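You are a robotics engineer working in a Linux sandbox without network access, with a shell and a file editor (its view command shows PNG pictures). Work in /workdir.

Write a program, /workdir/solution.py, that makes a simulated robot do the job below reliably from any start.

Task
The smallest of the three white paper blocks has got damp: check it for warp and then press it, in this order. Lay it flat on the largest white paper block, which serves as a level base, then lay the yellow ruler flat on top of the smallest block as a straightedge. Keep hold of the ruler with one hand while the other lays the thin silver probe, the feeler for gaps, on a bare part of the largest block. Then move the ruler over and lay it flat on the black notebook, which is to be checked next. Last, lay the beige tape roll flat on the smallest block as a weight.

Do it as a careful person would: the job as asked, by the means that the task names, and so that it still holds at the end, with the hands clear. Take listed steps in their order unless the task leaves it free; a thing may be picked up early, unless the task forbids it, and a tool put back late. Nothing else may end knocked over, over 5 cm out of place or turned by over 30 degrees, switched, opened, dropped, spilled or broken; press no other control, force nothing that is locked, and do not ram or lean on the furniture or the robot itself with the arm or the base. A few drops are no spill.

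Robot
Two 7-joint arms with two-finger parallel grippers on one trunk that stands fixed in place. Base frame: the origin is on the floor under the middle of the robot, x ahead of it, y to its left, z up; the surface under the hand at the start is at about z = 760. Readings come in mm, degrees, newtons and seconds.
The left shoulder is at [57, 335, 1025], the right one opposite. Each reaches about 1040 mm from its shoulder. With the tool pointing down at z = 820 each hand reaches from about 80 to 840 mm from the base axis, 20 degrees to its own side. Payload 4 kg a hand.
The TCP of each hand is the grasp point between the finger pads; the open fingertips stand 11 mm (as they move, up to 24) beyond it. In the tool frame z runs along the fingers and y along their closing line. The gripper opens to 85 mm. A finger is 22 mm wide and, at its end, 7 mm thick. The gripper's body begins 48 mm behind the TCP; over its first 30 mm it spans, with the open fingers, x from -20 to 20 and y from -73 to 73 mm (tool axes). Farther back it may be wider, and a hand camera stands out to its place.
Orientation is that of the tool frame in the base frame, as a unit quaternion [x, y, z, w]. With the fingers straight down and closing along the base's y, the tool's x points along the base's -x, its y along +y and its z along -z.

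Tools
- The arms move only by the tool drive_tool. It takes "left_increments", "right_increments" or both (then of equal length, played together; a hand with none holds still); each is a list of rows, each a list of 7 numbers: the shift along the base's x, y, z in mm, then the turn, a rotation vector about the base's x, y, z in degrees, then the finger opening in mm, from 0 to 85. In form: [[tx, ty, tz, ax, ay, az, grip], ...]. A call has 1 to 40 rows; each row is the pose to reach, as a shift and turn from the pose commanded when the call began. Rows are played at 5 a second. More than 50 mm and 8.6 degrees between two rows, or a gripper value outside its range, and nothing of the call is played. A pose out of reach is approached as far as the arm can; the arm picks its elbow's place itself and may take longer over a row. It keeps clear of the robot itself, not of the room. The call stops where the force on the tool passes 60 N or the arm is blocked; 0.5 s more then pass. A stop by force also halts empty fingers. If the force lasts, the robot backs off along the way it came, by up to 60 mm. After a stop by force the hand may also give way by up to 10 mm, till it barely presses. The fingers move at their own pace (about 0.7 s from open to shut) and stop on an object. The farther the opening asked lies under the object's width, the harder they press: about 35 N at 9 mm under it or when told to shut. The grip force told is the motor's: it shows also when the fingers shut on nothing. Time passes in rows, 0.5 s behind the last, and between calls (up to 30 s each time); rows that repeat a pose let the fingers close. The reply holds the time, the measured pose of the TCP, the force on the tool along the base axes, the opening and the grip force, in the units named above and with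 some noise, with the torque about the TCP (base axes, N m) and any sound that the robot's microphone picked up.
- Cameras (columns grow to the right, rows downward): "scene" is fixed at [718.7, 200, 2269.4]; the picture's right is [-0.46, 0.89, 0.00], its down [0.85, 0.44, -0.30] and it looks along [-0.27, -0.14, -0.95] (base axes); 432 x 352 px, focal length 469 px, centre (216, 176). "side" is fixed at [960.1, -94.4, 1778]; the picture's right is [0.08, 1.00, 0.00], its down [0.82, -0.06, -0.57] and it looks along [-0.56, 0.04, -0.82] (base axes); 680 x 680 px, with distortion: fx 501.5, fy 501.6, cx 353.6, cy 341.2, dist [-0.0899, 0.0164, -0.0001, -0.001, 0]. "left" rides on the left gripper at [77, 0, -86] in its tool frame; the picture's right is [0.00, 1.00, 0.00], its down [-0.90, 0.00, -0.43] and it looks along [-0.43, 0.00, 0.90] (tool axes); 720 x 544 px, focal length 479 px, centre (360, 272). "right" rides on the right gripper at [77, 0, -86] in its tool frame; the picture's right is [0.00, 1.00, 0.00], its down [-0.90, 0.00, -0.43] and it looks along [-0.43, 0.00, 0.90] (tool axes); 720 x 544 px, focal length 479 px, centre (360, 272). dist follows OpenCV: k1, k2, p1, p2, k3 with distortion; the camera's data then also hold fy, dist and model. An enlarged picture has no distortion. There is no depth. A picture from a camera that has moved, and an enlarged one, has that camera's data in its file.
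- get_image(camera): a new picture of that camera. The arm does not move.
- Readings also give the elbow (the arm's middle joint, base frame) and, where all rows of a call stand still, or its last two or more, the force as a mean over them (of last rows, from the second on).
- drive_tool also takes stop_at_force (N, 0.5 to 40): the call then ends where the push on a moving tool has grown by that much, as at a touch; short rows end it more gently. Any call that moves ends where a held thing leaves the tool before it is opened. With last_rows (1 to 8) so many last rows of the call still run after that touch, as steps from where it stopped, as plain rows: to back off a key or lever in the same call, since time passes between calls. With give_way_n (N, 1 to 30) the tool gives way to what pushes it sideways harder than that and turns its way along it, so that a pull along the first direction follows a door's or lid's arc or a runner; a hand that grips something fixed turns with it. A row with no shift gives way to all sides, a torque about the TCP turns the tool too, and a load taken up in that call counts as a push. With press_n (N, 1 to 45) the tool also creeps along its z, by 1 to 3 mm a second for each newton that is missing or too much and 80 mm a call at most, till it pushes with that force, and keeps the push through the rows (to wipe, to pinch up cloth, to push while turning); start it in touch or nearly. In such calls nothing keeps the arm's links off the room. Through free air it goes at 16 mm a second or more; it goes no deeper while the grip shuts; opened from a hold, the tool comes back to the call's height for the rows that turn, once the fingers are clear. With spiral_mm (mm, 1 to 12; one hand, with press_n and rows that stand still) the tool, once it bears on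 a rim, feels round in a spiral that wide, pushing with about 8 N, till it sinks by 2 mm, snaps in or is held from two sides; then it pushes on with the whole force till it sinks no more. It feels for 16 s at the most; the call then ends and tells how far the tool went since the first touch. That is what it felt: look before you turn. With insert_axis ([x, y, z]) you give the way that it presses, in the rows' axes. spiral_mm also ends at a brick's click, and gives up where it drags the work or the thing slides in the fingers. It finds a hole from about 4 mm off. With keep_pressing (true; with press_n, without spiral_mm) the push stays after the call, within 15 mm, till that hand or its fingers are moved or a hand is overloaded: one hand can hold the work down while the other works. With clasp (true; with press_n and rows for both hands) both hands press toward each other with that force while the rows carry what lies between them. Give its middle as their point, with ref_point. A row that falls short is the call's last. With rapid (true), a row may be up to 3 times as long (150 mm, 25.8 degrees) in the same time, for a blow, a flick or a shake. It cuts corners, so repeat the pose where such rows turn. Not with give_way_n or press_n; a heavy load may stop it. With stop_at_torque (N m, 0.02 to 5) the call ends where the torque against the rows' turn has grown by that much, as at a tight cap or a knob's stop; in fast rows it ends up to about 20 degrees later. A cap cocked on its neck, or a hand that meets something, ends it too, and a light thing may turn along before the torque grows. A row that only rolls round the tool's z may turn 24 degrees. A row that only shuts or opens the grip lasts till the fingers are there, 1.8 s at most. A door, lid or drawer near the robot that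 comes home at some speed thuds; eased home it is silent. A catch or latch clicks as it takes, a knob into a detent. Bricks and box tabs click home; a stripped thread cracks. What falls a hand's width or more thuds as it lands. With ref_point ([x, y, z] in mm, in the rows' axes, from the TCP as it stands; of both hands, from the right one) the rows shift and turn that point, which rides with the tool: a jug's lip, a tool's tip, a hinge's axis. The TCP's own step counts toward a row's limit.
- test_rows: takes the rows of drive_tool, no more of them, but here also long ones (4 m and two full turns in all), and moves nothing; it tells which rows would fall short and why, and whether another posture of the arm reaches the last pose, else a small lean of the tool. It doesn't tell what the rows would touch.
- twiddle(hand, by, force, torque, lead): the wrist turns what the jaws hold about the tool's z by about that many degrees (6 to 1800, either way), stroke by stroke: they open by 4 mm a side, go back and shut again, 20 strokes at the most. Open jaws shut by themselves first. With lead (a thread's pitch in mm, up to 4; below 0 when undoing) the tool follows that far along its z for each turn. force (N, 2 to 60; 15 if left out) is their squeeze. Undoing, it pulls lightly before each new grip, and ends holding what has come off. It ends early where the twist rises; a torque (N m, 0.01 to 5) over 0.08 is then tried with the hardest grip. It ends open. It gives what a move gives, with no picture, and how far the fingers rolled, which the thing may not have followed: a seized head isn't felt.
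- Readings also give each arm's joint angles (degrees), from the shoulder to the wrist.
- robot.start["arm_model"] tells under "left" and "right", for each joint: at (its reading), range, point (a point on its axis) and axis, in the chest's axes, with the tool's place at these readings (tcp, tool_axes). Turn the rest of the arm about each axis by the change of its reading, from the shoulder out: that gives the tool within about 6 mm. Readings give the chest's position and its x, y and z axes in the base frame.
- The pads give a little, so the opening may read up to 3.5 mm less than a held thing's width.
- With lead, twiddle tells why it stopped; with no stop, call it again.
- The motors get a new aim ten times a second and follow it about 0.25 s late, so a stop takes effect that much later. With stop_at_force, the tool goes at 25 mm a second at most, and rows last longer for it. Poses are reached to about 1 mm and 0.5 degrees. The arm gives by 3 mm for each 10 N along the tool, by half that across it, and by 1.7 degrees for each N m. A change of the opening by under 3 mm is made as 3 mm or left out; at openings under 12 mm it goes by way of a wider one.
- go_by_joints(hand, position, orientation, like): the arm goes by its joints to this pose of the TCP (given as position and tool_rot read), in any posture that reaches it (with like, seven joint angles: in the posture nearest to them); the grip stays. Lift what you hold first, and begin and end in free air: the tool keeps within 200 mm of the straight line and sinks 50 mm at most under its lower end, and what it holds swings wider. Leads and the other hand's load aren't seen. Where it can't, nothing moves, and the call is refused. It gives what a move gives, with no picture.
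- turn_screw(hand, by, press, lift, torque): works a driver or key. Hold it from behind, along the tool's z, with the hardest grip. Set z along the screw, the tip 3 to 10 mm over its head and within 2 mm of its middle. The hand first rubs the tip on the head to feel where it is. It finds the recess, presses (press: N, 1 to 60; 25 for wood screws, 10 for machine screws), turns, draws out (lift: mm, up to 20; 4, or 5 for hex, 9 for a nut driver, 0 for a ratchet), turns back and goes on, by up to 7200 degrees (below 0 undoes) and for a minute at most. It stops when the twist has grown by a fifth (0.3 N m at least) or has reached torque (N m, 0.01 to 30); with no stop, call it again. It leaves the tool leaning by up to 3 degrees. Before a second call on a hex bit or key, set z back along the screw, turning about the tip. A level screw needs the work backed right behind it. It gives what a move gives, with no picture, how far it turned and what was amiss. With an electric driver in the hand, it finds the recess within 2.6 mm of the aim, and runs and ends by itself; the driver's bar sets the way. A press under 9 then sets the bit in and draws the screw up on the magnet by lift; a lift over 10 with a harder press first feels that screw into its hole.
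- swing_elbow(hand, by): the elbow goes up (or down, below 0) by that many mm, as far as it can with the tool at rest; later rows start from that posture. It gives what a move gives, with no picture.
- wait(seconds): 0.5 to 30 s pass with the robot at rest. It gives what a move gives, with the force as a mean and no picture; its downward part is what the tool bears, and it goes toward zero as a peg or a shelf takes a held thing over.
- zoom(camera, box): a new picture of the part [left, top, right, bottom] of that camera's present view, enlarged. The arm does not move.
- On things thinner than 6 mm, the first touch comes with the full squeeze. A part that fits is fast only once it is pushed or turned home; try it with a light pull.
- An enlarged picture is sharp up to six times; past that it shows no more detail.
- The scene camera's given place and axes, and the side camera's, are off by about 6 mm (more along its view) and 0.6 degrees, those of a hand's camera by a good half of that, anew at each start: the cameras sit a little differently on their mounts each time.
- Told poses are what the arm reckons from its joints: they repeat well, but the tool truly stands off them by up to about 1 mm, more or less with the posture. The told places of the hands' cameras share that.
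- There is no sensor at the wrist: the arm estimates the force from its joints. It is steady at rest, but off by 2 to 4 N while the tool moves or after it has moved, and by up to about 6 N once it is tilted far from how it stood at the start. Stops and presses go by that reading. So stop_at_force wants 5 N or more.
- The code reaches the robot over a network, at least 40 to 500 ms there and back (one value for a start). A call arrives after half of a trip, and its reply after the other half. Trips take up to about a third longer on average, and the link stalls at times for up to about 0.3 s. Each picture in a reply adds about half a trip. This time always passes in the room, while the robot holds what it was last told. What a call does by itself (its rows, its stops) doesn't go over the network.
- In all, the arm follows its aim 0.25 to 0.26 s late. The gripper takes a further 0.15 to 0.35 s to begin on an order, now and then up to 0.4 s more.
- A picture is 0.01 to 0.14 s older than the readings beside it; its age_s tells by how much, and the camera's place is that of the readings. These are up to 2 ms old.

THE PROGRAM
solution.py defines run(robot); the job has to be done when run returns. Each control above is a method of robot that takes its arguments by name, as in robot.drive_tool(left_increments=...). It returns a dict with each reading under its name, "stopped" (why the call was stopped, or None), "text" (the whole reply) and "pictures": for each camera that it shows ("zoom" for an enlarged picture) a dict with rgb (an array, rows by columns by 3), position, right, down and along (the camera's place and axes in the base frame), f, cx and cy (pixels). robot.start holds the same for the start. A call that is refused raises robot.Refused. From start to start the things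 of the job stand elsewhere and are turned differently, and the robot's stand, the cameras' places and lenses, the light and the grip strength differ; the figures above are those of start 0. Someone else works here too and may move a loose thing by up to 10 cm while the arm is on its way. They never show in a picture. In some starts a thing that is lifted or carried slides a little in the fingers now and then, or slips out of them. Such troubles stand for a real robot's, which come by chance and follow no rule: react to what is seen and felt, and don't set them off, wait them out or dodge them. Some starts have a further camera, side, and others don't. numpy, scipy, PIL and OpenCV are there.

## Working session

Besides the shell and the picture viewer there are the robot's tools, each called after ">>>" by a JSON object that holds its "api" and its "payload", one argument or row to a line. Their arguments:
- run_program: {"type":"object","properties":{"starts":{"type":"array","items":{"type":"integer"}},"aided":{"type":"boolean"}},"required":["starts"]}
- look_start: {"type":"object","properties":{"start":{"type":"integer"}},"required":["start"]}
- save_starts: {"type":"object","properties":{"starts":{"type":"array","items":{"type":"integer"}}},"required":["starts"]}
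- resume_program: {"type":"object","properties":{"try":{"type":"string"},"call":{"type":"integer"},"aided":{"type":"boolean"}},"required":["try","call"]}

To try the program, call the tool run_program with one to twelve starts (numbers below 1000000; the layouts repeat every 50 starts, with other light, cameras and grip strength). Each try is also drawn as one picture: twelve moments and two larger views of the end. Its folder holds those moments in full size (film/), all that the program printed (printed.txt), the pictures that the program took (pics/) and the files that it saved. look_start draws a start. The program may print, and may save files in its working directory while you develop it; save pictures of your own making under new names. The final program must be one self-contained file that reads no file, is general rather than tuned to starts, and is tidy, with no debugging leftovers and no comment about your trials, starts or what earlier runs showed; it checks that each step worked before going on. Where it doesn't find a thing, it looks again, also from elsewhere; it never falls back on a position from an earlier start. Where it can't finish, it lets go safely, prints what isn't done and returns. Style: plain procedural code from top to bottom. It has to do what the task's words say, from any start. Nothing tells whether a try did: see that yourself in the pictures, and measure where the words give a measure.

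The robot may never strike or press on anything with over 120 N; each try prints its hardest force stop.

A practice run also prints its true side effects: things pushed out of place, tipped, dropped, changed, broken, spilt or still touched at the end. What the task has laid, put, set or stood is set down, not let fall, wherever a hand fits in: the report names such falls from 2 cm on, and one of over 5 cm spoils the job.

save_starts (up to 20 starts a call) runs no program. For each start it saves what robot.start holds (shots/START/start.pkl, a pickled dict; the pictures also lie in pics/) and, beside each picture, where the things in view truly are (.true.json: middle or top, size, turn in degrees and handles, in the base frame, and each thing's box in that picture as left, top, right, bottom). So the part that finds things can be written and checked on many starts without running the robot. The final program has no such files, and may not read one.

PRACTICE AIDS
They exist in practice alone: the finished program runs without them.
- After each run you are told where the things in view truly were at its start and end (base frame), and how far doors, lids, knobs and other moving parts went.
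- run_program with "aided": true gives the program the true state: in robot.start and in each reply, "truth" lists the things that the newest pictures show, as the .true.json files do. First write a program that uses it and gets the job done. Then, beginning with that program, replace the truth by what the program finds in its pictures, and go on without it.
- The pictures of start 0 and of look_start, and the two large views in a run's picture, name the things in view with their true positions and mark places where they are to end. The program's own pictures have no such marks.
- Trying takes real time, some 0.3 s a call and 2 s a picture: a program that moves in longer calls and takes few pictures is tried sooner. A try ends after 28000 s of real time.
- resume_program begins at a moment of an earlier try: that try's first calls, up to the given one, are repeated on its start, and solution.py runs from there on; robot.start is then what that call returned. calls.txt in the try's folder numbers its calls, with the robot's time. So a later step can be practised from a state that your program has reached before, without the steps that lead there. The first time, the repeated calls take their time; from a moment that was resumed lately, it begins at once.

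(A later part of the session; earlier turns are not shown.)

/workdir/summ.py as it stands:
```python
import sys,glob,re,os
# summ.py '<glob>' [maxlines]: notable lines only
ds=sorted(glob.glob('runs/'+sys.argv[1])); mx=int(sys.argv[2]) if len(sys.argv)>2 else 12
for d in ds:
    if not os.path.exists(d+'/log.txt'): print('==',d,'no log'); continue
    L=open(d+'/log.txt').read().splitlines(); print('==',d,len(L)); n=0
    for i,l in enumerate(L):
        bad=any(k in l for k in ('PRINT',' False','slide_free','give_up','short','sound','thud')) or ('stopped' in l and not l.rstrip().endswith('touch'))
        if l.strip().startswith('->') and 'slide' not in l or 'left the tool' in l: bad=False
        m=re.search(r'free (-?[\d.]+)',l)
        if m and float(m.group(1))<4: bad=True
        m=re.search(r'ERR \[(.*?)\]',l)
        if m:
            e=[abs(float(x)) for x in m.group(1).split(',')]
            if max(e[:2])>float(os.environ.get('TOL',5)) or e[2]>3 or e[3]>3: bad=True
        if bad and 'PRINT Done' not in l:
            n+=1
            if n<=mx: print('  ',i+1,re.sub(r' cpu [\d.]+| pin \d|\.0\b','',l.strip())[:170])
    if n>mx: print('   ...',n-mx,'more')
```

```bash
cd /workdir; export OMP_NUM_THREADS=1; timeout 100 python3 summ.py '016_start66' 80 | cut -c1-170;  timeout 100 python3 summ.py '016_start68' 80 | cut -c1-170
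```

```text
== runs/016_start66 460
   87 PRINT INJECT ('ruler', 'small block') [-14. -56.]
   91 PRINT The ruler is not in the left hand.
   117 confirm small block False [465.2, 83, 94.6, 770] ERR [-13.8, -56, 3.6, 0] seen 0.40 agree 0.41 worst 0.23 at [465, 89, 102, 770]
   121 PRINT The ruler is not in the left hand.
   128 recognise ruler True [471.1, 45.7, -0.2, 780] ERR [-5.9, 0.7, -0.2, 10.4] seen 0.94 agree 0.97 worst 0.95 at [471, 46, -0, 780]
   133 confirm ruler True [471.1, 44.7, -0.3, 780] ERR [-5.9, -0.3, -0.3, 10.4] seen 0.51 agree 1.00 worst 1.00 at [471, 45, -0, 780]
   137 confirm ruler True [471.1, 44.4, -0.2, 780] ERR [-5.9, -0.6, -0.2, 10.4] seen 0.20 agree 1.00 worst 1.00 at [471, 44, -0, 780]
   142 PRINT The ruler is not in the left hand.
   148 recognise ruler True [478.6, 37.4, 1.3, 780] ERR [0.6, 0.4, 0.3, 10.4] seen 1.00 agree 0.88 worst 0.03 at [479, 37, 1, 780]
   153 confirm ruler True [478.6, 36.2, 1.3, 780] ERR [0.6, -0.8, 0.3, 10.4] seen 0.51 agree 1.00 worst 1.00 at [479, 36, 1, 780]
   157 confirm ruler True [478.6, 36.1, 1.2, 780] ERR [0.6, -0.9, 0.2, 10.4] seen 0.21 agree 1.00 worst 1.00 at [479, 36, 1, 780]
   162 PRINT The ruler is not in the left hand.
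   168 recognise ruler True [472.5, 26.2, 1.3, 780] ERR [-5.5, 0.2, 0.3, 10.4] seen 1.00 agree 0.84 worst 0.00 at [472, 26, 1, 780]
   173 confirm ruler True [472.5, 25, 1.3, 780] ERR [-5.5, -1, 0.3, 10.4] seen 0.51 agree 1.00 worst 1.00 at [473, 25, 1, 780]
   177 confirm ruler True [472.5, 24.6, 1.2, 780] ERR [-5.5, -1.4, 0.2, 10.4] seen 0.19 agree 1.00 worst 0.99 at [473, 25, 1, 780]
   182 PRINT The ruler is not in the left hand.
   188 recognise ruler True [472.8, 16.2, 1.1, 780] ERR [-6.2, 1.2, 0.1, 10.4] seen 1.00 agree 0.82 worst 0.00 at [473, 16, 1, 780]
   193 confirm ruler True [472.9, 14.6, 1.1, 780] ERR [-6.1, -0.4, 0.1, 10.4] seen 0.51 agree 1.00 worst 1.00 at [473, 15, 1, 780]
   197 confirm ruler True [472.9, 14.7, 1.1, 780] ERR [-6.1, -0.3, 0.1, 10.4] seen 0.21 agree 1.00 worst 1.00 at [473, 15, 1, 780]
   202 PRINT The ruler is not in the left hand.
   208 recognise ruler True [473.4, 4.7, 1.1, 780] ERR [-6.6, 0.7, 0.1, 10.4] seen 1.00 agree 0.80 worst 0.00 at [473, 5, 1, 780]
   213 confirm ruler True [473.5, 3.2, 1.1, 780] ERR [-6.5, -0.8, 0.1, 10.4] seen 0.53 agree 1.00 worst 1.00 at [473, 3, 1, 780]
   217 confirm ruler True [473.5, 3, 1, 780] ERR [-6.5, -1, -0, 10.4] seen 0.19 agree 1.00 worst 1.00 at [473, 3, 1, 780]
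   222 PRINT The ruler is not in the left hand.
   229 slide_free left ruler
   230 118 t185 slide_free |l [481.2, -8, 848.6] y91 F[-0.3, 1.8, -0.1] g0 j34
   235 122 t193.9 slide_free |l [482.7, -44.5, 795.5] y91 F[1, 1, 5.7] g0 j30
   237 123 t195.5 slide_free |l [481.7, -43.9, 845.9] y91 F[-0.1, -0.5, 2] g0 j32
   238 -> slide_free True
   242 recognise ruler True [481.3, -44.2, 0.4, 760] ERR [-0.7, -1.2, 0.4, -5.6] seen 1.00 agree 0.96 worst 0.07 at [481, -44, 0, 760]
   243 slide_free left ruler
   244 126 t204.9 slide_free |l [480.9, -45, 848.4] y90 F[0.6, -0.5, 1.5] g0 j33
   246 confirm ruler True [481.2, -41.9, 0.4, 760] ERR [-0.8, 1.1, 0.4, -5.6] seen 0.68 agree 0.89 worst 0.80 at [481, -42, 0, 760]
   250 131 t213.5 slide_free |l [479.8, -45, 849] y90 F[1.1, -0.1, 0.9] g0 j33
   251 -> slide_free True
   255 recognise ruler True [481.9, -45.5, 0, 760] ERR [-0.1, -1.5, 0, -5.6] seen 1.00 agree 0.96 worst 0.16 at [482, -45, 0, 760]
   256 grip ruler mid [-0.  -1.5] turn 0 open 42 free -18
   260 confirm ruler True [483.9, -43.3, 0, 760] ERR [1.9, 0.7, 0, -5.6] seen 0.60 agree 1.00 worst 1.00 at [484, -43, 0, 760]
   264 PRINT The fingers met something beside the ruler.
   270 recognise ruler True [481.7, -45.4, -0, 760] ERR [-0.3, -1.4, -0, -5.6] seen 1.00 agree 0.96 worst 0.18 at [482, -45, -0, 760]
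   271 slide_free left ruler
   272 142 t234.4 slide_free |l [481.9, -45.2, 848.9] y90 F[-0.8, 0.1, 1.3] g0 j34
   274 confirm ruler True [481.7, -41.5, 0.1, 760] ERR [-0.3, 2.5, 0.1, -5.6] seen 0.68 agree 1.00 worst 1.00 at [482, -42, 0, 760]
   278 147 t242.9 slide_free |l [481.7, -45.5, 848.9] y90 F[-0.2, 0, 0.1] g0 j34
   279 -> slide_free True
   283 recognise ruler True [481.5, -46, -0, 760] ERR [-0.5, -2, -0, -5.6] seen 1.00 agree 0.96 worst 0.18 at [481, -46, -0, 760]
   284 slide_free left ruler
   285 150 t252.4 slide_free |l [481.9, -45.9, 849] y90 F[0.1, 0.7, 2.2] g0 j34
   287 confirm ruler True [481.5, -41.9, 0.1, 760] ERR [-0.5, 2.1, 0.1, -5.6] seen 0.68 agree 1.00 worst 1.00 at [481, -42, 0, 760]
   291 155 t260.9 slide_free |l [481.6, -45.7, 849.1] y90 F[-0.6, 1.2, 1.7] g0 j34
   292 -> slide_free True
   296 recognise ruler True [482.2, -46.5, -0, 760] ERR [-0.8, -1.5, -0, -5.6] seen 1.00 agree 0.96 worst 0.20 at [482, -47, -0, 760]
   297 grip ruler mid [-0.  -1.5] turn 0 open 42 free -17
   301 confirm ruler True [484.1, -44.7, 0, 760] ERR [1.1, 0.3, 0, -5.6] seen 0.60 agree 1.00 worst 1.00 at [484, -45, 0, 760]
   305 PRINT The fingers met something beside the ruler.
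   311 recognise ruler True [482.4, -46.6, -0, 760] ERR [-0.6, -1.6, -0, -5.6] seen 1.00 agree 0.96 worst 0.19 at [482, -47, -0, 760]
   312 slide_free left ruler
   313 166 t282.8 slide_free |l [482.3, -47.2, 849.5] y90 F[-1.1, 0.6, 3.7] g0 j34
   315 confirm ruler True [482.4, -42.9, 0.1, 760] ERR [-0.6, 2.1, 0.1, -5.6] seen 0.68 agree 1.00 worst 1.00 at [482, -43, 0, 760]
   319 171 t291.3 slide_free |l [482, -46.7, 848.3] y90 F[-0.3, 1.9, -0.1] g0 j34
   320 -> slide_free True
   324 recognise ruler True [482.8, -47.4, 0, 760] ERR [-0.2, -1.4, 0, -5.6] seen 1.00 agree 0.96 worst 0.21 at [483, -47, 0, 760]
   325 slide_free left ruler
   326 174 t300.9 slide_free |l [482.6, -47.6, 849.5] y90 F[0.5, 0.2, 1.8] g0 j34
   328 confirm ruler True [482.8, -43.5, 0.1, 760] ERR [-0.2, 2.5, 0.1, -5.6] seen 0.68 agree 1.00 worst 1.00 at [483, -43, 0, 760]
   333 179 t312.4 slide_free |l [483.7, -83.1, 786.8] y90 F[-0.1, 4, 8.4] g0 j31
   335 180 t314 slide_free |l [482.3, -83.2, 844.9] y90 F[-0.7, 0.5, 0.5] g0 j32
   336 -> slide_free True
   359 confirm small block False [465.2, 83, 94.6, 770] ERR [-18.8, -1, 3.6, 0] seen 0.45 agree 0.52 worst 0.19 at [459, 83, 91, 770]
   386 207 t353.4 lay_on |r [501.3, -28.5, 820.2] y-17 F[-1.3, -0.9, 0.8] g6.1 j103  right hand out of reach, approached as far as the arm can: row 5 (row 5: the arm woul
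   388 208 t354.2 lay_on |r [500.6, -27.6, 820.4] y-17 F[-0.5, -1.7, 0.5] g6.1 j103  right hand out of reach, approached as far as the arm can: row 1 (row 1: the arm woul
   390 confirm large block False [480.3, 100.3, 90, 760] ERR [0.3, 0.3, -0, 0] seen 0.00 agree 0.00 worst 1.00 at [480, 100, 90, 760]
   392 210 t355.2 shift_load |r [500.5, -27.7, 820.2] y-17 F[-0.5, -1.7, 0.5] g6.1 j103  right hand out of reach, approached as far as the arm can: row 1 (row 1: the arm 
   393 211 t356 shift_load |r [500.6, -27.7, 820.3] y-17 F[-0.5, -1.8, 0.5] g6.1 j103  right hand out of reach, approached as far as the arm can: row 1 (row 1: the arm wo
   395 recognise large block False [480.3, 100.3, 90, 760] ERR [0.3, 0.3, -0, 0] seen 0.00 agree 0.00 worst 1.00 at [350, 100, 78, 760]
   396 213 t357.2 shift_load |r [500.6, -27.7, 820.3] y-17 F[-0.5, -1.8, 0.5] g6.1 j103  right hand out of reach, approached as far as the arm can: row 1 (row 1: the arm 
   397 214 t358 shift_load |r [500.6, -27.7, 820.3] y-17 F[-0.5, -1.8, 0.5] g6.1 j103  right hand out of reach, approached as far as the arm can: row 1 (row 1: the arm wo
   399 recognise large block False [480.3, 100.3, 90, 760] ERR [0.3, 0.3, -0, 0] seen 0.00 agree 0.00 worst 1.00 at [350, 100, 78, 760]
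   400 216 t359.2 shift_load |r [500.6, -27.7, 820.3] y-17 F[-0.5, -1.8, 0.6] g6.1 j103  right hand out of reach, approached as far as the arm can: row 1 (row 1: the arm 
   401 217 t360 shift_load |r [500.6, -27.7, 820.3] y-17 F[-0.5, -1.8, 0.6] g6.1 j103  right hand out of reach, approached as far as the arm can: row 1 (row 1: the arm wo
   ... 34 more
== runs/016_start68 498
   64 confirm probe False [499, -298, 116.9, 760] ERR [2, -2.4, -0.1, -0.4] seen 0.41 agree 0.82 worst 0.00 at [498, -299, 116, 760]
   79 confirm probe False [498.9, -297.9, 117, 760] ERR [1.9, -2.3, -0, -0.4] seen 0.39 agree 0.82 worst 0.00 at [498, -299, 116, 760]
   117 PRINT INJECT ('ruler', 'small block') [-36. -56.]
   123 PRINT The ruler is not in the left hand.
   131 slide_free left ruler
   132 71 t129.8 slide_free |l [500.7, 448.5, 848.8] y162 F[0.3, 0.3, 1.2] g0 j20
   137 75 t137.9 slide_free |l [509, 449.9, 786.8] y163 F[-1.2, 1.1, 8.5] g0 j17
   139 76 t139.5 slide_free |l [509, 450, 845.2] y163 F[1.6, 1.9, 0.2] g0 j19
   140 -> slide_free True
   162 PRINT The ruler is not in the left hand.
   169 recognise ruler True [490.8, 365.5, 55.3, 760] ERR [1.8, 3.5, -0.7, -5.6] seen 1.00 agree 0.96 worst 0.14 at [491, 366, 55, 760]
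   174 confirm ruler True [491.3, 365.2, 55.7, 760] ERR [2.3, 3.2, -0.3, -5.6] seen 0.72 agree 1.00 worst 1.00 at [491, 365, 56, 760]
   178 confirm ruler True [491.1, 365.4, 55.7, 760] ERR [2.1, 3.4, -0.3, -5.6] seen 0.20 agree 1.00 worst 1.00 at [491, 365, 56, 760]
   188 confirm small block False [370.5, 31.7, 80.1, 770] ERR [-35.5, -57.3, -0.9, 0] seen 0.40 agree 0.10 worst 0.09 at [371, 30, 84, 770]
   231 PRINT INJECT ('ruler', 'notebook') [ 80. -42.]
   237 PRINT The ruler is not in the left hand.
   243 recognise ruler True [405.7, 178.8, 12.7, 780] ERR [-12.3, -2.2, 0.7, 4.4] seen 0.93 agree 1.00 worst 0.95 at [406, 179, 13, 780]
   248 confirm ruler True [405.9, 178.1, 11.7, 780] ERR [-12.1, -2.9, -0.3, 4.4] seen 0.47 agree 0.99 worst 0.98 at [406, 178, 12, 780]
   252 confirm ruler True [405.9, 177.8, 12.2, 780] ERR [-12.1, -3.2, 0.2, 4.4] seen 0.19 agree 0.99 worst 0.98 at [406, 178, 12, 780]
   257 PRINT The ruler is not in the left hand.
   264 recognise ruler True [408, 201.3, 3.6, 770] ERR [-7, -0.7, 0.6, 3.4] seen 0.98 agree 0.98 worst 0.97 at [408, 201, 4, 770]
   269 confirm ruler True [404.5, 200.2, 3.5, 770] ERR [-10.5, -1.8, 0.5, 3.4] seen 0.56 agree 0.99 worst 0.86 at [404, 200, 3, 770]
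   273 PRINT The fingers met something beside the ruler.
   279 recognise ruler True [413.8, 201.4, 3.7, 770] ERR [-1.2, -0.6, 0.7, 3.4] seen 1.00 agree 0.96 worst 0.18 at [414, 201, 4, 770]
   284 confirm ruler True [405, 200.2, 3.5, 770] ERR [-10, -1.8, 0.5, 3.4] seen 0.66 agree 0.99 worst 0.88 at [405, 200, 4, 770]
   288 PRINT The fingers met something beside the ruler.
   294 recognise ruler True [413.8, 201.4, 3.7, 770] ERR [-1.2, -0.6, 0.7, 3.4] seen 1.00 agree 0.96 worst 0.15 at [414, 201, 4, 770]
   299 confirm ruler True [405.3, 200.2, 3.5, 770] ERR [-9.7, -1.8, 0.5, 3.4] seen 0.66 agree 0.99 worst 0.87 at [405, 200, 4, 770]
   303 PRINT The fingers met something beside the ruler.
   309 recognise ruler True [413.6, 201.4, 3.7, 770] ERR [-1.4, -0.6, 0.7, 3.4] seen 1.00 agree 0.96 worst 0.15 at [414, 201, 4, 770]
   314 confirm ruler True [405.5, 200.7, 3.5, 770] ERR [-9.5, -1.3, 0.5, 3.4] seen 0.66 agree 0.99 worst 0.87 at [405, 201, 4, 770]
   318 PRINT The fingers met something beside the ruler.
   324 recognise ruler True [412.9, 201.8, 3.7, 770] ERR [-2.1, -0.2, 0.7, 3.4] seen 1.00 agree 0.96 worst 0.04 at [413, 202, 4, 770]
   325 grip ruler mid [24.  0.] turn 0 open 46 free 3.2
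   329 confirm ruler True [412.9, 200.9, 3.5, 770] ERR [-2.1, -1.1, 0.5, 3.4] seen 0.69 agree 0.92 worst 0.00 at [413, 201, 4, 770]
   333 PRINT The fingers met something beside the ruler.
   339 recognise ruler True [407.6, 201.5, 3.7, 770] ERR [-7.4, -0.5, 0.7, 3.4] seen 0.95 agree 1.00 worst 0.98 at [408, 201, 4, 770]
   340 slide_free left ruler
   341 178 t284.9 slide_free |l [407.5, 202, 848.5] y94 F[2.2, 1.4, 0.1] g0 j43
   343 confirm ruler True [407.7, 200.2, 2.7, 770] ERR [-7.3, -1.8, -0.3, 3.4] seen 0.64 agree 1.00 worst 1.00 at [408, 200, 3, 770]
   346 182 t292.8 slide_free |l [405.9, 217.3, 790.4] y94 F[2.2, 0.9, 0.7] g0 j38
   348 183 t294.2 slide_free |l [406.6, 217.5, 849.2] y94 F[0.8, 2, 0.2] g0 j44
   349 -> slide_free True
   354 grip ruler mid [24.   1.5] turn 0 open 42 free 2
   371 PRINT The ruler is not in the left hand.
   395 PRINT The ruler is not in the left hand.
   401 recognise ruler True [439.6, 350.5, 39.4, 772.5] ERR [-8.4, -3.5, 0.4, 12.9] seen 0.93 agree 0.99 worst 0.98 at [440, 351, 39, 772]
   406 confirm ruler True [441.1, 348.7, 39.4, 772.5] ERR [-6.9, -5.3, 0.4, 12.9] seen 0.56 agree 1.00 worst 1.00 at [441, 349, 39, 772]
   410 confirm ruler True [441.2, 348.5, 39.5, 772.5] ERR [-6.8, -5.5, 0.5, 12.9] seen 0.15 agree 1.00 worst 0.99 at [441, 348, 39, 772]
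   420 confirm notebook False [473.2, 477.4, 89.7, 760] ERR [76.2, -43.6, 1.7, 0] seen 0.25 agree 0.06 worst 0.00 at [473, 477, 90, 760]
   425 recognise notebook False [473.2, 477.4, 89.7, 760] ERR [76.2, -43.6, 1.7, 0] seen 0.20 agree 0.99 worst 0.99 at [392, 525, 89, 760]
   446 confirm ruler False [394.1, 519.4, 88.5, 772.5] ERR [0.1, -8.6, -0.5, -0.1] seen 1.00 agree 0.90 worst 0.00 at [394, 519, 89, 772]
```

View /workdir/runs/016_start66/film.png

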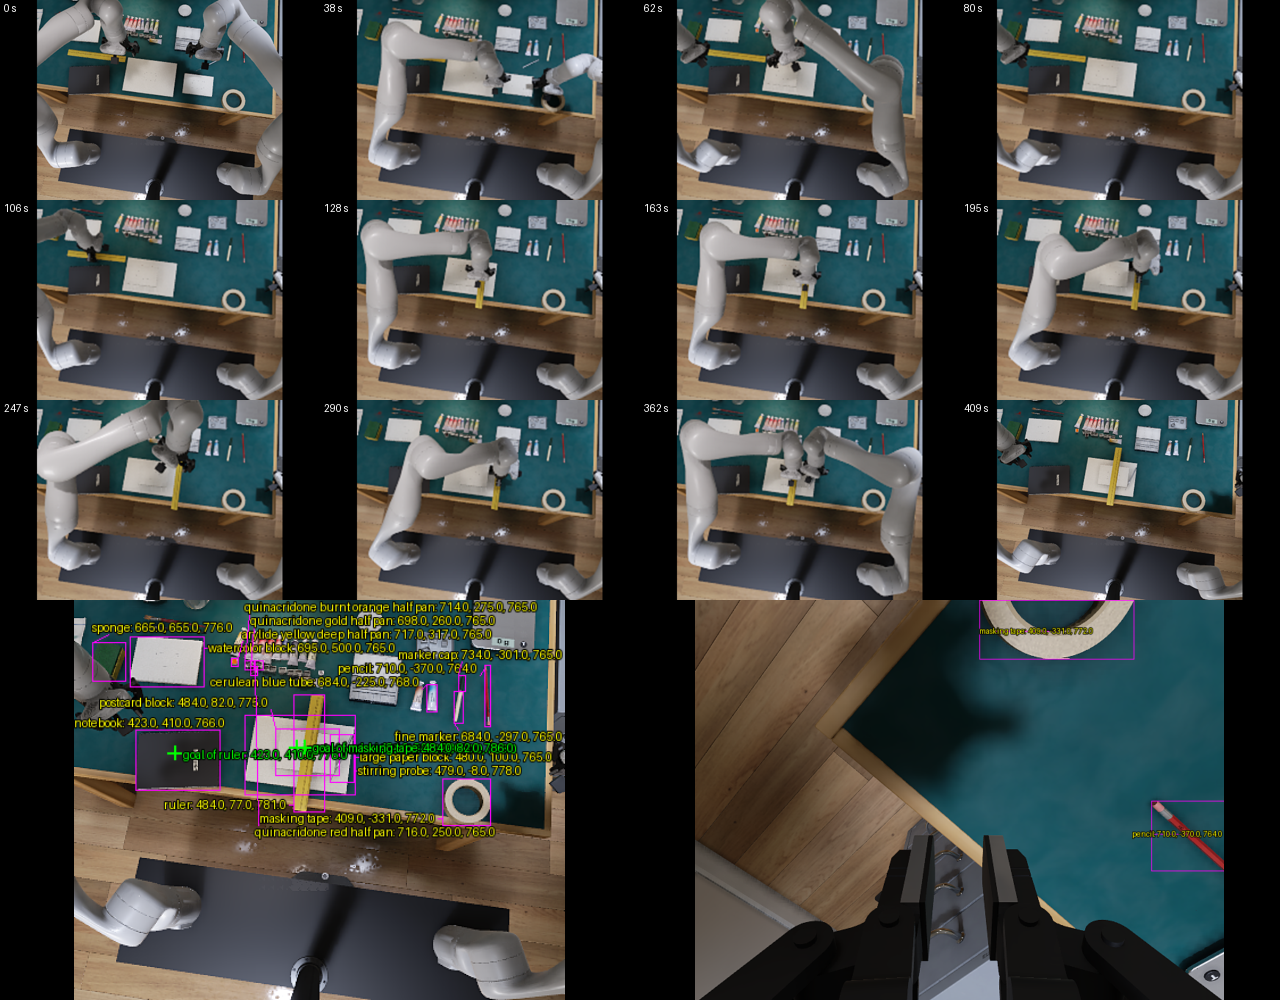

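```bash
cd /workdir; sed -n 84,166p runs/016_start66/log.txt | cut -c1-180 | grep -v "view "; sed -n 352,392p runs/016_start66/log.txt | cut -c1-420 | grep -v "view "
```

```text
    49 t92.2 try_pinch |l [559.2, 397.1, 815.6] y90 F[-0.2, 1.1, 0.7] g32.5 j74 
        >> ruler [559.0, 400.0, 780.0] -90.0 tilt 7
  -> try_pinch True
PRINT INJECT ('ruler', 'small block') [-14. -56.]
lay_on left small block
    50 t92.8 lay_on |l [557.3, 390.8, 816.1] y89 F[0.2, 0.8, 1.7] g23.2 j75 stopped in row 1 (left hand): the held thing left the tool
        >> ruler [558.0, 400.0, 761.0] -89.0 tilt 0
PRINT The ruler is not in the left hand.
  -> lay_on False
    51 t93.6 park |r [499.3, -519.6, 819.9] y-56 F[-0.7, 0.0, -0.1] g6.1 j126 
pick_up left ruler
find left ruler
    52 t96.4 find |l [506.6, 376.1, 1104.4] y17 F[-0.7, 0.3, 0.8] g85.3 j148 
   recognise ruler True [558.4, 399.1, 91.2, 760.0] ERR [0.4, -0.9, 0.2, 0.4] cpu 0.7 seen 1.00 agree 1.00 worst 0.96 pin 1 at [558.0, 399.0, 91.0, 760.0]
   grip ruler mid [0. 0.] turn 0.0 open 46.0 free 14.4
try_pinch left ruler
    54 t100.1 try_pinch |l [558.9, 399.4, 845.2] y91 F[0.3, 0.4, 1.2] g46.4 j76 
   confirm ruler True [557.5, 399.1, 91.1, 760.0] ERR [-0.5, -0.9, 0.1, 0.4] cpu 0.0 seen 0.71 agree 1.00 worst 1.00 pin 0 at [558.0, 399.0, 91.0, 760.0]
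    56 t101.3 try_pinch |l [557.8, 398.9, 817.6] y91 F[-0.2, 1.9, 2.9] g46.4 j74 
    57 t105.2 touch_down |l [557.6, 399.0, 781.6] y91 F[-0.4, 0.6, 2.6] g46.4 j73 stopped in row 15 (left hand): touch
   confirm ruler True [557.3, 399.1, 91.1, 760.0] ERR [-0.7, -0.9, 0.1, 0.4] cpu 0.0 seen 0.19 agree 1.00 worst 1.00 pin 0 at [557.0, 399.0, 91.0, 760.0]
    59 t106.2 shut_on |l [557.8, 399.1, 781.5] y91 F[-1.1, 0.5, 5.3] g46.4 j73 
    60 t108.2 set_grip |l [558.5, 398.9, 783.2] y91 F[-0.4, 1.4, 6.2] g33.9 j73 
    61 t109.8 try_pinch |l [557.7, 398.7, 815.8] y91 F[-0.2, 0.6, 0.4] g33.9 j74 
        >> ruler [557.0, 400.0, 794.0] -89.0 tilt 0
  -> try_pinch True
lay_on left small block
    62 t113.3 lay_on |l [465.6, 76.3, 818.7] y-0 F[1.7, 0.7, 2.0] g33.9 j111 
        >> ruler [467.0, 76.0, 797.0] 180.0 tilt 0
   confirm small block False [465.2, 83.0, 94.6, 770.0] ERR [-13.8, -56.0, 3.6, 0.0] cpu 0.0 seen 0.40 agree 0.41 worst 0.23 pin 1 at [465.0, 89.0, 102.0, 770.0]
find_under_load left small block
    64 t114.8 shift_load |l [480.3, 44.5, 898.1] y-0 F[-1.0, 1.0, 1.1] g22.9 j115 stopped in row 4 (left hand): the held thing left the tool
        >> ruler [477.0, 45.0, 771.0] 180.0 tilt 0
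PRINT The ruler is not in the left hand.
  -> lay_on False
    65 t115.6 park |r [499.3, -519.6, 819.9] y-56 F[-0.2, -0.3, 0.7] g6.1 j126 
pick_up left ruler
find left ruler
    66 t117.9 find |l [433.9, 66.0, 1103.5] y-24 F[-1.0, 0.7, 0.2] g85.3 j144 
   recognise ruler True [471.1, 45.7, -0.2, 780.0] ERR [-5.9, 0.7, -0.2, 10.4] cpu 0.7 seen 0.94 agree 0.97 worst 0.95 pin 1 at [471.0, 46.0, -0.0, 780.0]
   grip ruler mid [0. 0.] turn 0.0 open 46.0 free 171.3
try_pinch left ruler
    68 t120.8 try_pinch |l [470.7, 45.6, 846.6] y-0 F[0.1, 1.0, 0.1] g46.4 j112 
   confirm ruler True [471.1, 44.7, -0.3, 780.0] ERR [-5.9, -0.3, -0.3, 10.4] cpu 0.0 seen 0.51 agree 1.00 worst 1.00 pin 0 at [471.0, 45.0, -0.0, 780.0]
    70 t122.0 try_pinch |l [471.2, 44.3, 818.9] y-0 F[0.0, 1.2, -0.2] g46.4 j110 
    71 t124.3 touch_down |l [470.8, 43.3, 801.4] y-0 F[0.0, 0.5, 1.5] g46.4 j110 stopped in row 9 (left hand): touch
   confirm ruler True [471.1, 44.4, -0.2, 780.0] ERR [-5.9, -0.6, -0.2, 10.4] cpu 0.0 seen 0.20 agree 1.00 worst 1.00 pin 0 at [471.0, 44.0, -0.0, 780.0]
    73 t125.4 shut_on |l [471.8, 44.4, 801.4] y-0 F[-0.3, 0.9, 5.0] g46.4 j110 
    74 t126.8 set_grip |l [472.8, 45.3, 803.7] y-0 F[0.7, 2.8, 8.0] g22.9 j110 
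        >> postcard block [481.0, 129.0, 775.0] -89.0 tilt 0
        >> ruler [478.0, 37.0, 771.0] -179.0 tilt 0
PRINT The ruler is not in the left hand.
  -> try_pinch False
    75 t128.2 pick_up |l [471.3, 44.8, 845.2] y-0 F[0.5, -0.2, 0.3] g42.0 j112 
find left ruler
    76 t130.1 find |l [423.9, 66.1, 1104.0] y-25 F[-0.2, 1.0, 1.5] g85.3 j144 
   recognise ruler True [478.6, 37.4, 1.3, 780.0] ERR [0.6, 0.4, 0.3, 10.4] cpu 0.7 seen 1.00 agree 0.88 worst 0.03 pin 1 at [479.0, 37.0, 1.0, 780.0]
   grip ruler mid [0. 0.] turn 0.0 open 46.0 free 161.6
try_pinch left ruler
    78 t133.0 try_pinch |l [478.6, 37.4, 845.4] y1 F[0.2, 1.3, -0.7] g46.4 j112 
   confirm ruler True [478.6, 36.2, 1.3, 780.0] ERR [0.6, -0.8, 0.3, 10.4] cpu 0.0 seen 0.51 agree 1.00 worst 1.00 pin 0 at [479.0, 36.0, 1.0, 780.0]
    80 t134.2 try_pinch |l [478.6, 35.7, 819.9] y1 F[-0.4, 0.1, 0.8] g46.4 j110 
    81 t136.6 touch_down |l [478.2, 35.8, 801.3] y1 F[-0.7, 0.7, 1.6] g46.4 j109 stopped in row 9 (left hand): touch
   confirm ruler True [478.6, 36.1, 1.2, 780.0] ERR [0.6, -0.9, 0.2, 10.4] cpu 0.0 seen 0.21 agree 1.00 worst 1.00 pin 0 at [479.0, 36.0, 1.0, 780.0]
    83 t137.7 shut_on |l [478.5, 36.0, 801.3] y1 F[-0.2, 0.7, 2.8] g46.4 j109 
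    84 t139.1 set_grip |l [479.3, 36.4, 803.8] y1 F[0.4, 2.0, 9.5] g22.9 j109 
        >> postcard block [482.0, 118.0, 775.0] -89.0 tilt 0
        >> ruler [478.0, 26.0, 771.0] -179.0 tilt 0
PRINT The ruler is not in the left hand.
  -> try_pinch False
    85 t140.5 pick_up |l [478.6, 36.4, 845.0] y1 F[-0.6, 1.5, 0.5] g42.0 j112 
find left ruler
    86 t142.3 find |l [431.5, 58.5, 1104.8] y-26 F[-0.2, 0.4, 1.4] g85.3 j145 
    190 t330.5 try_pinch |l [486.8, -83.9, 816.1] y0 F[0.3, 0.2, 0.6] g33.9 j112 
        >> ruler [485.0, -84.0, 794.0] -180.0 tilt 0
  -> try_pinch True
lay_on left small block
    191 t332.6 lay_on |l [464.8, 77.6, 819.0] y-0 F[-0.3, 0.6, 2.2] g33.9 j116 
        >> ruler [463.0, 78.0, 797.0] 180.0 tilt 0
   confirm small block False [465.2, 83.0, 94.6, 770.0] ERR [-18.8, -1.0, 3.6, 0.0] cpu 0.0 seen 0.45 agree 0.52 worst 0.19 pin 0 at [459.0, 83.0, 91.0, 770.0]
find_under_load left small block
    193 t335.3 shift_load |l [505.9, -8.3, 1018.2] y-0 F[-1.4, 0.4, 1.3] g33.9 j124 
        >> ruler [505.0, -8.0, 996.0] 180.0 tilt 0
   recognise small block True [485.1, 83.0, 91.1, 770.0] ERR [1.1, -1.0, 0.1, 0.0] cpu 0.3 seen 0.53 agree 1.00 worst 1.00 pin 1 at [485.0, 83.0, 91.0, 770.0]
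    195 t338.3 shift_load |l [466.0, 83.6, 819.3] y-0 F[0.1, 1.6, 1.4] g33.9 j117 
        >> ruler [464.0, 84.0, 797.0] 180.0 tilt 0
    196 t339.1 lay_on |l [485.7, 77.0, 818.8] y0 F[0.3, 2.3, 0.9] g33.9 j118 
        >> ruler [484.0, 77.0, 797.0] -180.0 tilt 1
   confirm small block True [484.5, 83.8, 91.1, 770.0] ERR [0.5, -0.2, 0.1, 0.0] cpu 0.0 seen 0.44 agree 0.97 worst 0.92 pin 1 at [485.0, 84.0, 91.0, 770.0]
    198 t340.1 lay_on |l [485.7, 77.3, 818.9] y-0 F[0.8, 1.5, 1.2] g33.9 j119 
    199 t342.2 touch_down |l [486.1, 77.6, 803.5] y-0 F[0.2, 1.6, 2.2] g33.9 j118 stopped in row 8 (left hand): touch
        >> ruler [485.0, 77.0, 781.0] 180.0 tilt 0
   confirm small block True [484.2, 83.5, 91.1, 770.0] ERR [0.2, -0.5, 0.1, 0.0] cpu 0.0 seen 0.33 agree 0.94 worst 0.83 pin 1 at [484.0, 84.0, 91.0, 770.0]
  -> lay_on True
    201 t343.9 set_grip |l [486.2, 77.6, 803.5] y-0 F[0.3, 1.7, 2.0] g42.0 j118 
    202 t345.1 touch_down |l [486.4, 77.4, 802.0] y-0 F[1.1, 2.0, 2.6] g42.0 j118 stopped in row 3 (left hand): touch
    203 t345.9 shut_on |l [486.0, 77.6, 801.9] y-0 F[0.9, 1.6, 5.3] g42.0 j118 
    204 t347.4 set_grip |l [486.7, 77.3, 803.1] y-0 F[1.8, 2.3, 7.7] g33.9 j118 
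        >> postcard block [484.0, 82.0, 775.0] -89.0 tilt 0
    205 t348.2 hold_ruler_on_block |l [486.7, 77.3, 803.1] y-0 F[1.4, 2.0, 12.4] g33.9 j118 
lay_on right large block
    206 t351.8 lay_on |r [500.6, -147.9, 819.8] y-27 F[0.6, -1.7, -0.2] g6.1 j104 
        >> stirring probe [479.0, -138.0, 799.0] 153.0 tilt 3
    207 t353.4 lay_on |r [501.3, -28.5, 820.2] y-17 F[-1.3, -0.9, 0.8] g6.1 j103  right hand out of reach, approached as far as the arm can: row 5 (row 5: the arm would meet the other arm; short by 6.0 mm and 0.0 degrees)
        >> stirring probe [478.0, -23.0, 800.0] 163.0 tilt 4
    208 t354.2 lay_on |r [500.6, -27.6, 820.4] y-17 F[-0.5, -1.7, 0.5] g6.1 j103  right hand out of reach, approached as far as the arm can: row 1 (row 1: the arm would meet the other arm; short by 21.0 mm and 2.0 degrees)
   confirm large block False [480.3, 100.3, 90.0, 760.0] ERR [0.3, 0.3, -0.0, 0.0] cpu 0.0 seen 0.00 agree 0.00 worst 1.00 pin 0 at [480.0, 100.0, 90.0, 760.0]
find_under_load right large block
    210 t355.2 shift_load |r [500.5, -27.7, 820.2] y-17 F[-0.5, -1.7, 0.5] g6.1 j103  right hand out of reach, approached as far as the arm can: row 1 (row 1: the arm would meet the other arm; short by 24.0 mm and 1.0 degrees)
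```

```bash
cd /workdir; sed -n 230,300p runs/016_start68/log.txt | cut -c1-180 | grep -v "view "
```

```text
move_onto left ruler notebook
PRINT INJECT ('ruler', 'notebook') [ 80. -42.]
lay_on left notebook
    124 t208.8 lay_on |l [407.6, 92.8, 818.8] y-8 F[1.8, 1.1, -0.5] g33.9 j110 
        >> ruler [402.0, 94.0, 797.0] 172.0 tilt 0
    125 t210.4 lay_on |l [429.1, 220.2, 818.9] y24 F[0.9, 0.6, 0.3] g22.4 j98 stopped in row 6 (left hand): the held thing left the tool
        >> ruler [418.0, 181.0, 777.0] -168.0 tilt 13
PRINT The ruler is not in the left hand.
  -> lay_on False
pick_up left ruler
find left ruler
    126 t212.4 find |l [375.9, 226.6, 1104.4] y-7 F[2.8, 1.4, -0.6] g84.8 j147 
   recognise ruler True [405.7, 178.8, 12.7, 780.0] ERR [-12.3, -2.2, 0.7, 4.4] cpu 0.7 seen 0.93 agree 1.00 worst 0.95 pin 1 at [406.0, 179.0, 13.0, 780.0]
   grip ruler mid [0. 0.] turn 0.0 open 46.0 free 203.1
try_pinch left ruler
    128 t215.2 try_pinch |l [405.6, 177.9, 845.9] y12 F[1.5, 0.7, 0.4] g45.9 j105 
   confirm ruler True [405.9, 178.1, 11.7, 780.0] ERR [-12.1, -2.9, -0.3, 4.4] cpu 0.0 seen 0.47 agree 0.99 worst 0.98 pin 0 at [406.0, 178.0, 12.0, 780.0]
    130 t216.4 try_pinch |l [406.4, 178.7, 818.8] y12 F[1.5, 1.1, 1.0] g45.9 j102 
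    131 t218.8 touch_down |l [406.9, 178.3, 801.5] y12 F[0.5, 1.9, 1.4] g45.9 j100 stopped in row 9 (left hand): touch
   confirm ruler True [405.9, 177.8, 12.2, 780.0] ERR [-12.1, -3.2, 0.2, 4.4] cpu 0.0 seen 0.19 agree 0.99 worst 0.98 pin 0 at [406.0, 178.0, 12.0, 780.0]
    133 t219.8 shut_on |l [406.9, 178.5, 801.3] y12 F[-0.2, 1.2, 5.0] g45.9 j100 
    134 t221.4 set_grip |l [408.4, 177.2, 804.0] y12 F[2.2, -0.6, 8.1] g22.7 j100 
        >> postcard block [405.0, 99.0, 775.0] 81.0 tilt 0
        >> ruler [418.0, 189.0, 777.0] -175.0 tilt 16
PRINT The ruler is not in the left hand.
  -> try_pinch False
    135 t222.7 pick_up |l [406.8, 178.6, 844.9] y12 F[0.9, 1.5, 0.2] g41.7 j106 
        >> ruler [415.0, 202.0, 768.0] -177.0 tilt 8
find left ruler
    136 t224.6 find |l [355.0, 190.8, 1103.9] y-14 F[1.4, 2.0, 1.0] g84.8 j148 
   recognise ruler True [408.0, 201.3, 3.6, 770.0] ERR [-7.0, -0.7, 0.6, 3.4] cpu 0.7 seen 0.98 agree 0.98 worst 0.97 pin 1 at [408.0, 201.0, 4.0, 770.0]
   grip ruler mid [24.   1.5] turn 0.0 open 42.0 free 8.6
try_pinch left ruler
    138 t227.4 try_pinch |l [432.0, 204.4, 846.1] y3 F[1.0, 1.0, -0.7] g42.3 j118 
   confirm ruler True [404.5, 200.2, 3.5, 770.0] ERR [-10.5, -1.8, 0.5, 3.4] cpu 0.0 seen 0.56 agree 0.99 worst 0.86 pin 1 at [404.0, 200.0, 3.0, 770.0]
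    140 t228.6 try_pinch |l [428.2, 203.0, 818.0] y4 F[1.3, 1.3, 1.3] g42.3 j114 
    141 t231.4 touch_down |l [428.6, 202.8, 796.2] y4 F[0.8, 0.8, 3.2] g42.3 j112 stopped in row 11 (left hand): touch
    142 t232.5 touch_down |l [428.5, 202.7, 796.2] y4 F[1.0, 0.4, 0.3] g42.3 j112 stopped in row 3 (left hand): touch
PRINT The fingers met something beside the ruler.
  -> try_pinch False
    143 t233.9 pick_up |l [428.1, 203.8, 847.1] y4 F[0.8, 1.9, -0.2] g42.3 j117 
find left ruler
    144 t235.9 find |l [354.3, 210.0, 1103.1] y-11 F[0.9, -0.3, -0.5] g85.1 j150 
   recognise ruler True [413.8, 201.4, 3.7, 770.0] ERR [-1.2, -0.6, 0.7, 3.4] cpu 0.6 seen 1.00 agree 0.96 worst 0.18 pin 1 at [414.0, 201.0, 4.0, 770.0]
   grip ruler mid [24.  0.] turn 0.0 open 46.0 free 5.2
try_pinch left ruler
    146 t238.9 try_pinch |l [437.0, 201.9, 846.8] y4 F[3.1, 1.7, -0.1] g46.5 j118 
   confirm ruler True [405.0, 200.2, 3.5, 770.0] ERR [-10.0, -1.8, 0.5, 3.4] cpu 0.0 seen 0.66 agree 0.99 worst 0.88 pin 1 at [405.0, 200.0, 4.0, 770.0]
    148 t240.3 try_pinch |l [428.9, 202.6, 817.3] y3 F[0.5, 1.3, 0.1] g46.5 j114 
    149 t242.5 touch_down |l [428.5, 202.0, 801.4] y3 F[1.4, 1.0, 2.7] g46.5 j113 stopped in row 8 (left hand): touch
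    150 t243.5 touch_down |l [429.0, 202.1, 801.4] y3 F[2.2, 1.4, 1.9] g46.5 j113 stopped in row 2 (left hand): touch
PRINT The fingers met something beside the ruler.
  -> try_pinch False
    151 t244.9 pick_up |l [429.2, 202.4, 846.2] y4 F[1.4, 0.9, 0.0] g46.5 j118 
find left ruler
    152 t247.1 find |l [353.9, 210.0, 1103.6] y-11 F[3.3, 1.2, -1.1] g85.1 j151 
   recognise ruler True [413.8, 201.4, 3.7, 770.0] ERR [-1.2, -0.6, 0.7, 3.4] cpu 0.6 seen 1.00 agree 0.96 worst 0.15 pin 1 at [414.0, 201.0, 4.0, 770.0]
   grip ruler mid [24.  0.] turn 0.0 open 46.0 free 4.2
try_pinch left ruler
    154 t249.9 try_pinch |l [437.4, 203.7, 846.1] y3 F[0.9, 0.6, 0.2] g46.5 j119 
   confirm ruler True [405.3, 200.2, 3.5, 770.0] ERR [-9.7, -1.8, 0.5, 3.4] cpu 0.0 seen 0.66 agree 0.99 worst 0.87 pin 1 at [405.0, 200.0, 4.0, 770.0]
    156 t251.1 try_pinch |l [429.4, 201.5, 817.6] y4 F[1.9, 0.3, 0.2] g46.5 j114 
```

```bash
cd /workdir; cat src/x_exp.py; for d in runs/012* runs/013*; do echo $d; head -c 900 $d/printed.txt; done; for d in runs/01[0456]*; do echo $d $(grep -c "left the tool" $d/log.txt) $(grep "is not in the" $d/printed.txt | awk '{print $2}' | tr '\n' ' '); done
```

```text
def run(robot):
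    job = SimpleNamespace(robot=robot, now=robot.start, places={}, seat={}, 
        mount={hand: np.zeros(6) for hand in SIDE}, grip=dict.fromkeys(SIDE, OPEN),
        yaw=dict.fromkeys(SIDE, 0.0), held=dict.fromkeys(SIDE))
    _truth(robot.start)
    h='left'
    def tr():
        _truth(robot.get_image(camera=h)); return DEV['truth']['ruler']
    pl=tplace('ruler',DEV['truth']['ruler']); home=pl.copy(); yaw0=easy_yaw(h,pl,pl[2])
    lean=0
    for lv,ask,still in [(-1,22,1),(-1,22,0),(-5,22,0),(-5,31,0),(-5,32.5,0),(-10,31,0),(-5,31,1),(-1,31,0),(-5,0,0)]:
        job.grip[h]=44
        yaw=easy_yaw(h,pl,pl[2])
        travel(job,{h:(at_height(pl[:2],900),yaw,0)})
        t0=tr(); pl=tplace('ruler',t0); yaw=easy_yaw(h,pl,pl[2])
        if t0['tilt']>1 or pl[3]>761.5: print('not flat'); break
        travel(job,{h:(at_height(pl[:2],800),yaw,lean)})
        s=touch_down(job,h,760)
        drive(job, {h: [[0, 0, s+lv + tip_length(34) - position(job, h)[2], 0, 0, 0, job.grip[h]]]})
        set_grip(job,h,ask)
        g1,z1,f1,gf=gap(job,h),position(job,h)[2],job.now['left_contact_force'][2],job.now['left_grip_force']
        move(job,{h:at_level(job,h,775)},step=8); z=position(job,h)[2]; t1=job.now['time']; n=0
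        for n in range(36):
            if still:
                job.now=robot.wait(seconds=1)
                if gap(job,h)<33: break
                continue
            d=(25,0) if n%2 else (-15,20)
            if not move(job,{h:(at_height(home[:2]+d,z),yaw0+(0 if n%2 else 8),lean)},step=25) or gap(job,h)<33: break
        ok=gap(job,h)>33
        print(f'lv {lv} ask {ask} still {still}: surf {s:.1f} z {z1} Fz {f1} gap {g1} gf {gf} -> {"HELD" if ok else "lost"} {job.now["time"]-t1:.0f}s')
        if ok: move(job,{h:(at_height(home[:2],z),yaw0,0)},step=25); touch_down(job,h,760)
        set_grip(job,h,44); move(job,{h:at_level(job,h,800)},step=15); pl=tplace('ruler',tr())
runs/012_start103
lv -1 ask 22 lean 0: surf 760.6 z 783.5 Fz 1.4 gap 34.0 gf 34.3 -> lost 9s
lv -1 ask 31 lean 0: surf 760.4 z 783.4 Fz 3.9 gap 34.0 gf 20.0 -> lost 3s
lv -3 ask 22 lean 0: surf 760.6 z 783.3 Fz 6.2 gap 34.0 gf 34.7 -> lost 13s
lv -3 ask 31 lean 0: surf 760.6 z 783.6 Fz 6.4 gap 34.0 gf 19.1 -> HELD 16s
lv -1 ask 22 lean 1.5: surf 761.0 z 786.5 Fz 6.7 gap 22.6 gf 0.8 -> lost 1s
lv -1 ask 22 lean -1.5: surf 761.2 z 786.3 Fz 6.5 gap 22.6 gf 0.0 -> lost 1s
lv -6 ask 22 lean 0: surf 760.8 z 783.6 Fz 10.8 gap 34.0 gf 34.8 -> lost 13s
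lv -6 ask 31 lean 0: surf 760.6 z 783.4 Fz 11.6 gap 34.0 gf 20.6 -> HELD 14s
lv -1 ask 0 lean 0: surf 760.5 z 783.6 Fz 3.8 gap 34.0 gf 34.5 -> HELD 14s
lv -3 ask 28 lean 0: surf 760.5 z 783.5 Fz 6.8 gap 34.0 gf 30.2 -> HELD 16s
runs/012_start3
lv -1 ask 22 lean 0: surf 760.3 z 783.2 Fz 2.1 gap 34.0 gf 29.0 -> HELD 13s
lv -1 ask 31 lean 0: surf 760.5 z 783.2 Fz 3.0 gap 34.0 gf 19.2 -> HELD 12s
lv -3 ask 22 lean 0: surf 760.4 z 783.2 Fz 7.1 gap 34.0 gf 28.9 -> HELD 13s
lv -3 ask 31 lean 0: surf 760.2 z 783.3 Fz 6.1 gap 34.0 gf 15.5 -> HELD 12s
lv -1 ask 22 lean 1.5: surf 761.1 z 786.3 Fz 7.0 gap 22.3 gf 0.2 -> lost 1s
lv -1 ask 22 lean -1.5: surf 760.8 z 786.1 Fz 7.4 gap 22.3 gf 0.3 -> lost 1s
lv -6 ask 22 lean 0: surf 760.3 z 783.2 Fz 9.3 gap 34.0 gf 27.5 -> HELD 12s
lv -6 ask 31 lean 0: surf 760.3 z 783.3 Fz 11.3 gap 34.0 gf 18.4 -> HELD 12s
lv -1 ask 0 lean 0: surf 760.3 z 783.1 Fz 4.4 gap 34.0 gf 29.1 -> HELD 12s
lv -3 ask 28 lean 0: surf 760.2 z 783.2 Fz 5.8 gap 34.0 gf 16.9 -> HELD 12s
runs/012_start53
lv -1 ask 22 lean 0: surf 759.8 z 783.2 Fz 3.2 gap 34.0 gf 37.4 -> lost 10s
lv -1 ask 31 lean 0: surf 760.2 z 783.1 Fz 2.7 gap 34.0 gf 17.1 -> lost 11s
lv -3 ask 22 lean 0: surf 760.1 z 782.9 Fz 5.6 gap 34.0 gf 37.7 -> HELD 14s
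lv -3 ask 31 lean 0: surf 759.9 z 782.8 Fz 5.7 gap 34.0 gf 18.5 -> HELD 14s
lv -1 ask 22 lean 1.5: surf 760.7 z 786.2 Fz 7.7 gap 22.8 gf 0.4 -> lost 1s
lv -1 ask 22 lean -1.5: surf 760.5 z 786.0 Fz 6.5 gap 21.6 gf 0.1 -> lost 1s
lv -6 ask 22 lean 0: surf 760.1 z 782.9 Fz 10.6 gap 34.0 gf 35.7 -> HELD 14s
lv -6 ask 31 lean 0: surf 759.8 z 782.9 Fz 10.4 gap 34.0 gf 17.1 -> HELD 14s
lv -1 ask 0 lean 0: surf 759.9 z 782.9 Fz 2.9 gap 34.0 gf 37.5 -> HELD 15s
lv -3 ask 28 lean 0: surf 760.0 z 783.1 Fz 3.5 gap 34.0 gf 34.5 -> HELD 14s
runs/013_start103
lv -1 ask 22 still 1: surf 760.5 z 783.4 Fz 3.2 gap 34.0 gf 34.8 -> HELD 57s
lv -1 ask 22 still 0: surf 760.2 z 783.5 Fz 4.6 gap 34.0 gf 34.5 -> lost 22s
lv -5 ask 22 still 0: surf 760.3 z 783.5 Fz 11.4 gap 34.0 gf 28.6 -> lost 7s
lv -5 ask 31 still 0: surf 760.6 z 783.4 Fz 10.6 gap 34.0 gf 20.2 -> lost 9s
lv -5 ask 32.5 still 0: surf 760.6 z 783.6 Fz 9.4 gap 34.0 gf 18.3 -> lost 11s
lv -10 ask 31 still 0: surf 760.3 z 783.4 Fz 20.2 gap 34.0 gf 16.8 -> lost 2s
lv -5 ask 31 still 1: surf 760.5 z 783.5 Fz 11.8 gap 34.0 gf 20.6 -> HELD 57s
lv -1 ask 31 still 0: surf 760.5 z 783.4 Fz 7.0 gap 34.0 gf 20.3 -> lost 1s
lv -5 ask 0 still 0: surf 760.5 z 783.5 Fz 9.0 gap 34.0 gf 34.5 -> lost 35s
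runs/013_start153
lv -1 ask 22 still 1: surf 760.3 z 784.0 Fz 4.1 gap 22.4 gf 0.1 -> lost 2s
lv -1 ask 22 still 0: surf 760.2 z 783.1 Fz 2.7 gap 34.0 gf 36.2 -> HELD 52s
lv -5 ask 22 still 0: surf 760.0 z 783.0 Fz 9.5 gap 34.0 gf 36.0 -> HELD 55s
lv -5 ask 31 still 0: surf 760.1 z 783.1 Fz 9.5 gap 34.0 gf 17.0 -> HELD 54s
lv -5 ask 32.5 still 0: surf 760.2 z 783.2 Fz 8.7 gap 34.0 gf 21.0 -> HELD 55s
lv -10 ask 31 still 0: surf 760.2 z 782.9 Fz 18.5 gap 34.0 gf 17.4 -> HELD 57s
lv -5 ask 31 still 1: surf 760.2 z 783.1 Fz 10.0 gap 34.0 gf 17.7 -> HELD 68s
lv -1 ask 31 still 0: surf 760.1 z 783.0 Fz 2.6 gap 34.0 gf 17.6 -> HELD 60s
lv -5 ask 0 still 0: surf 760.1 z 783.1 Fz 11.2 gap 34.0 gf 35.6 -> HELD 63s
runs/013_start3
lv -1 ask 22 still 1: surf 760.2 z 783.2 Fz 2.4 gap 34.0 gf 28.9 -> HELD 57s
lv -1 ask 22 still 0: surf 760.4 z 783.5 Fz 2.7 gap 34.0 gf 28.8 -> HELD 43s
lv -5 ask 22 still 0: surf 760.2 z 783.2 Fz 9.9 gap 34.0 gf 27.9 -> HELD 46s
lv -5 ask 31 still 0: surf 760.3 z 783.1 Fz 8.9 gap 34.0 gf 16.8 -> HELD 49s
lv -5 ask 32.5 still 0: surf 760.1 z 783.0 Fz 9.2 gap 34.0 gf 16.4 -> HELD 51s
lv -10 ask 31 still 0: surf 760.2 z 783.1 Fz 18.1 gap 34.0 gf 18.9 -> HELD 48s
lv -5 ask 31 still 1: surf 760.1 z 782.9 Fz 9.5 gap 34.0 gf 16.2 -> HELD 57s
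lv -1 ask 31 still 0: surf 760.4 z 783.4 Fz 2.6 gap 34.0 gf 19.0 -> HELD 50s
lv -5 ask 0 still 0: surf 760.3 z 783.2 Fz 11.1 gap 34.0 gf 29.2 -> HELD 41s
runs/013_start53
lv -1 ask 22 still 1: surf 759.9 z 783.2 Fz 2.8 gap 34.0 gf 37.8 -> HELD 63s
lv -1 ask 22 still 0: surf 759.8 z 783.0 Fz 2.3 gap 34.0 gf 37.7 -> lost 18s
lv -5 ask 22 still 0: surf 760.1 z 782.9 Fz 10.6 gap 34.0 gf 37.8 -> lost 2s
lv -5 ask 31 still 0: surf 759.9 z 782.9 Fz 9.4 gap 34.0 gf 18.5 -> lost 1s
lv -5 ask 32.5 still 0: surf 760.1 z 783.0 Fz 8.4 gap 34.0 gf 17.8 -> lost 22s
lv -10 ask 31 still 0: surf 759.9 z 782.8 Fz 18.1 gap 34.0 gf 17.8 -> lost 50s
lv -5 ask 31 still 1: surf 760.1 z 782.7 Fz 7.2 gap 34.0 gf 18.3 -> HELD 63s
lv -1 ask 31 still 0: surf 759.8 z 783.2 Fz 3.5 gap 34.0 gf 16.9 -> lost 20s
lv -5 ask 0 still 0: surf 760.0 z 782.9 Fz 9.6 gap 34.0 gf 37.4 -> lost 14s
runs/010_start10 0
runs/010_start12 1 ruler
runs/010_start2 0
runs/010_start20 0
runs/010_start25 2 probe ruler
runs/010_start27 1 ruler
runs/010_start3 0
runs/010_start8 1 ruler
runs/014_start51 1 tape
runs/014_start54 0
runs/014_start57 0
runs/014_start58 2 ruler ruler
runs/014_start59 0
runs/014_start60 1 ruler
runs/014_start61 0
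runs/014_start62 0
runs/014_start63 5 probe ruler ruler ruler ruler ruler
runs/014_start64 0
runs/015_start59 0
runs/015_start65 1 ruler
runs/015_start66 1 ruler
runs/015_start67 1 tape
runs/015_start68 4 ruler ruler ruler tape
runs/015_start69 0
runs/015_start70 0
runs/015_start71 0
runs/016_start59 0
runs/016_start66 2 ruler ruler ruler ruler ruler ruler ruler
runs/016_start68 5 ruler ruler ruler ruler ruler ruler
runs/016_start69 0
runs/016_start70 3 probe ruler probe
runs/016_start72 0
runs/016_start73 0
runs/016_start74 2 ruler ruler
```

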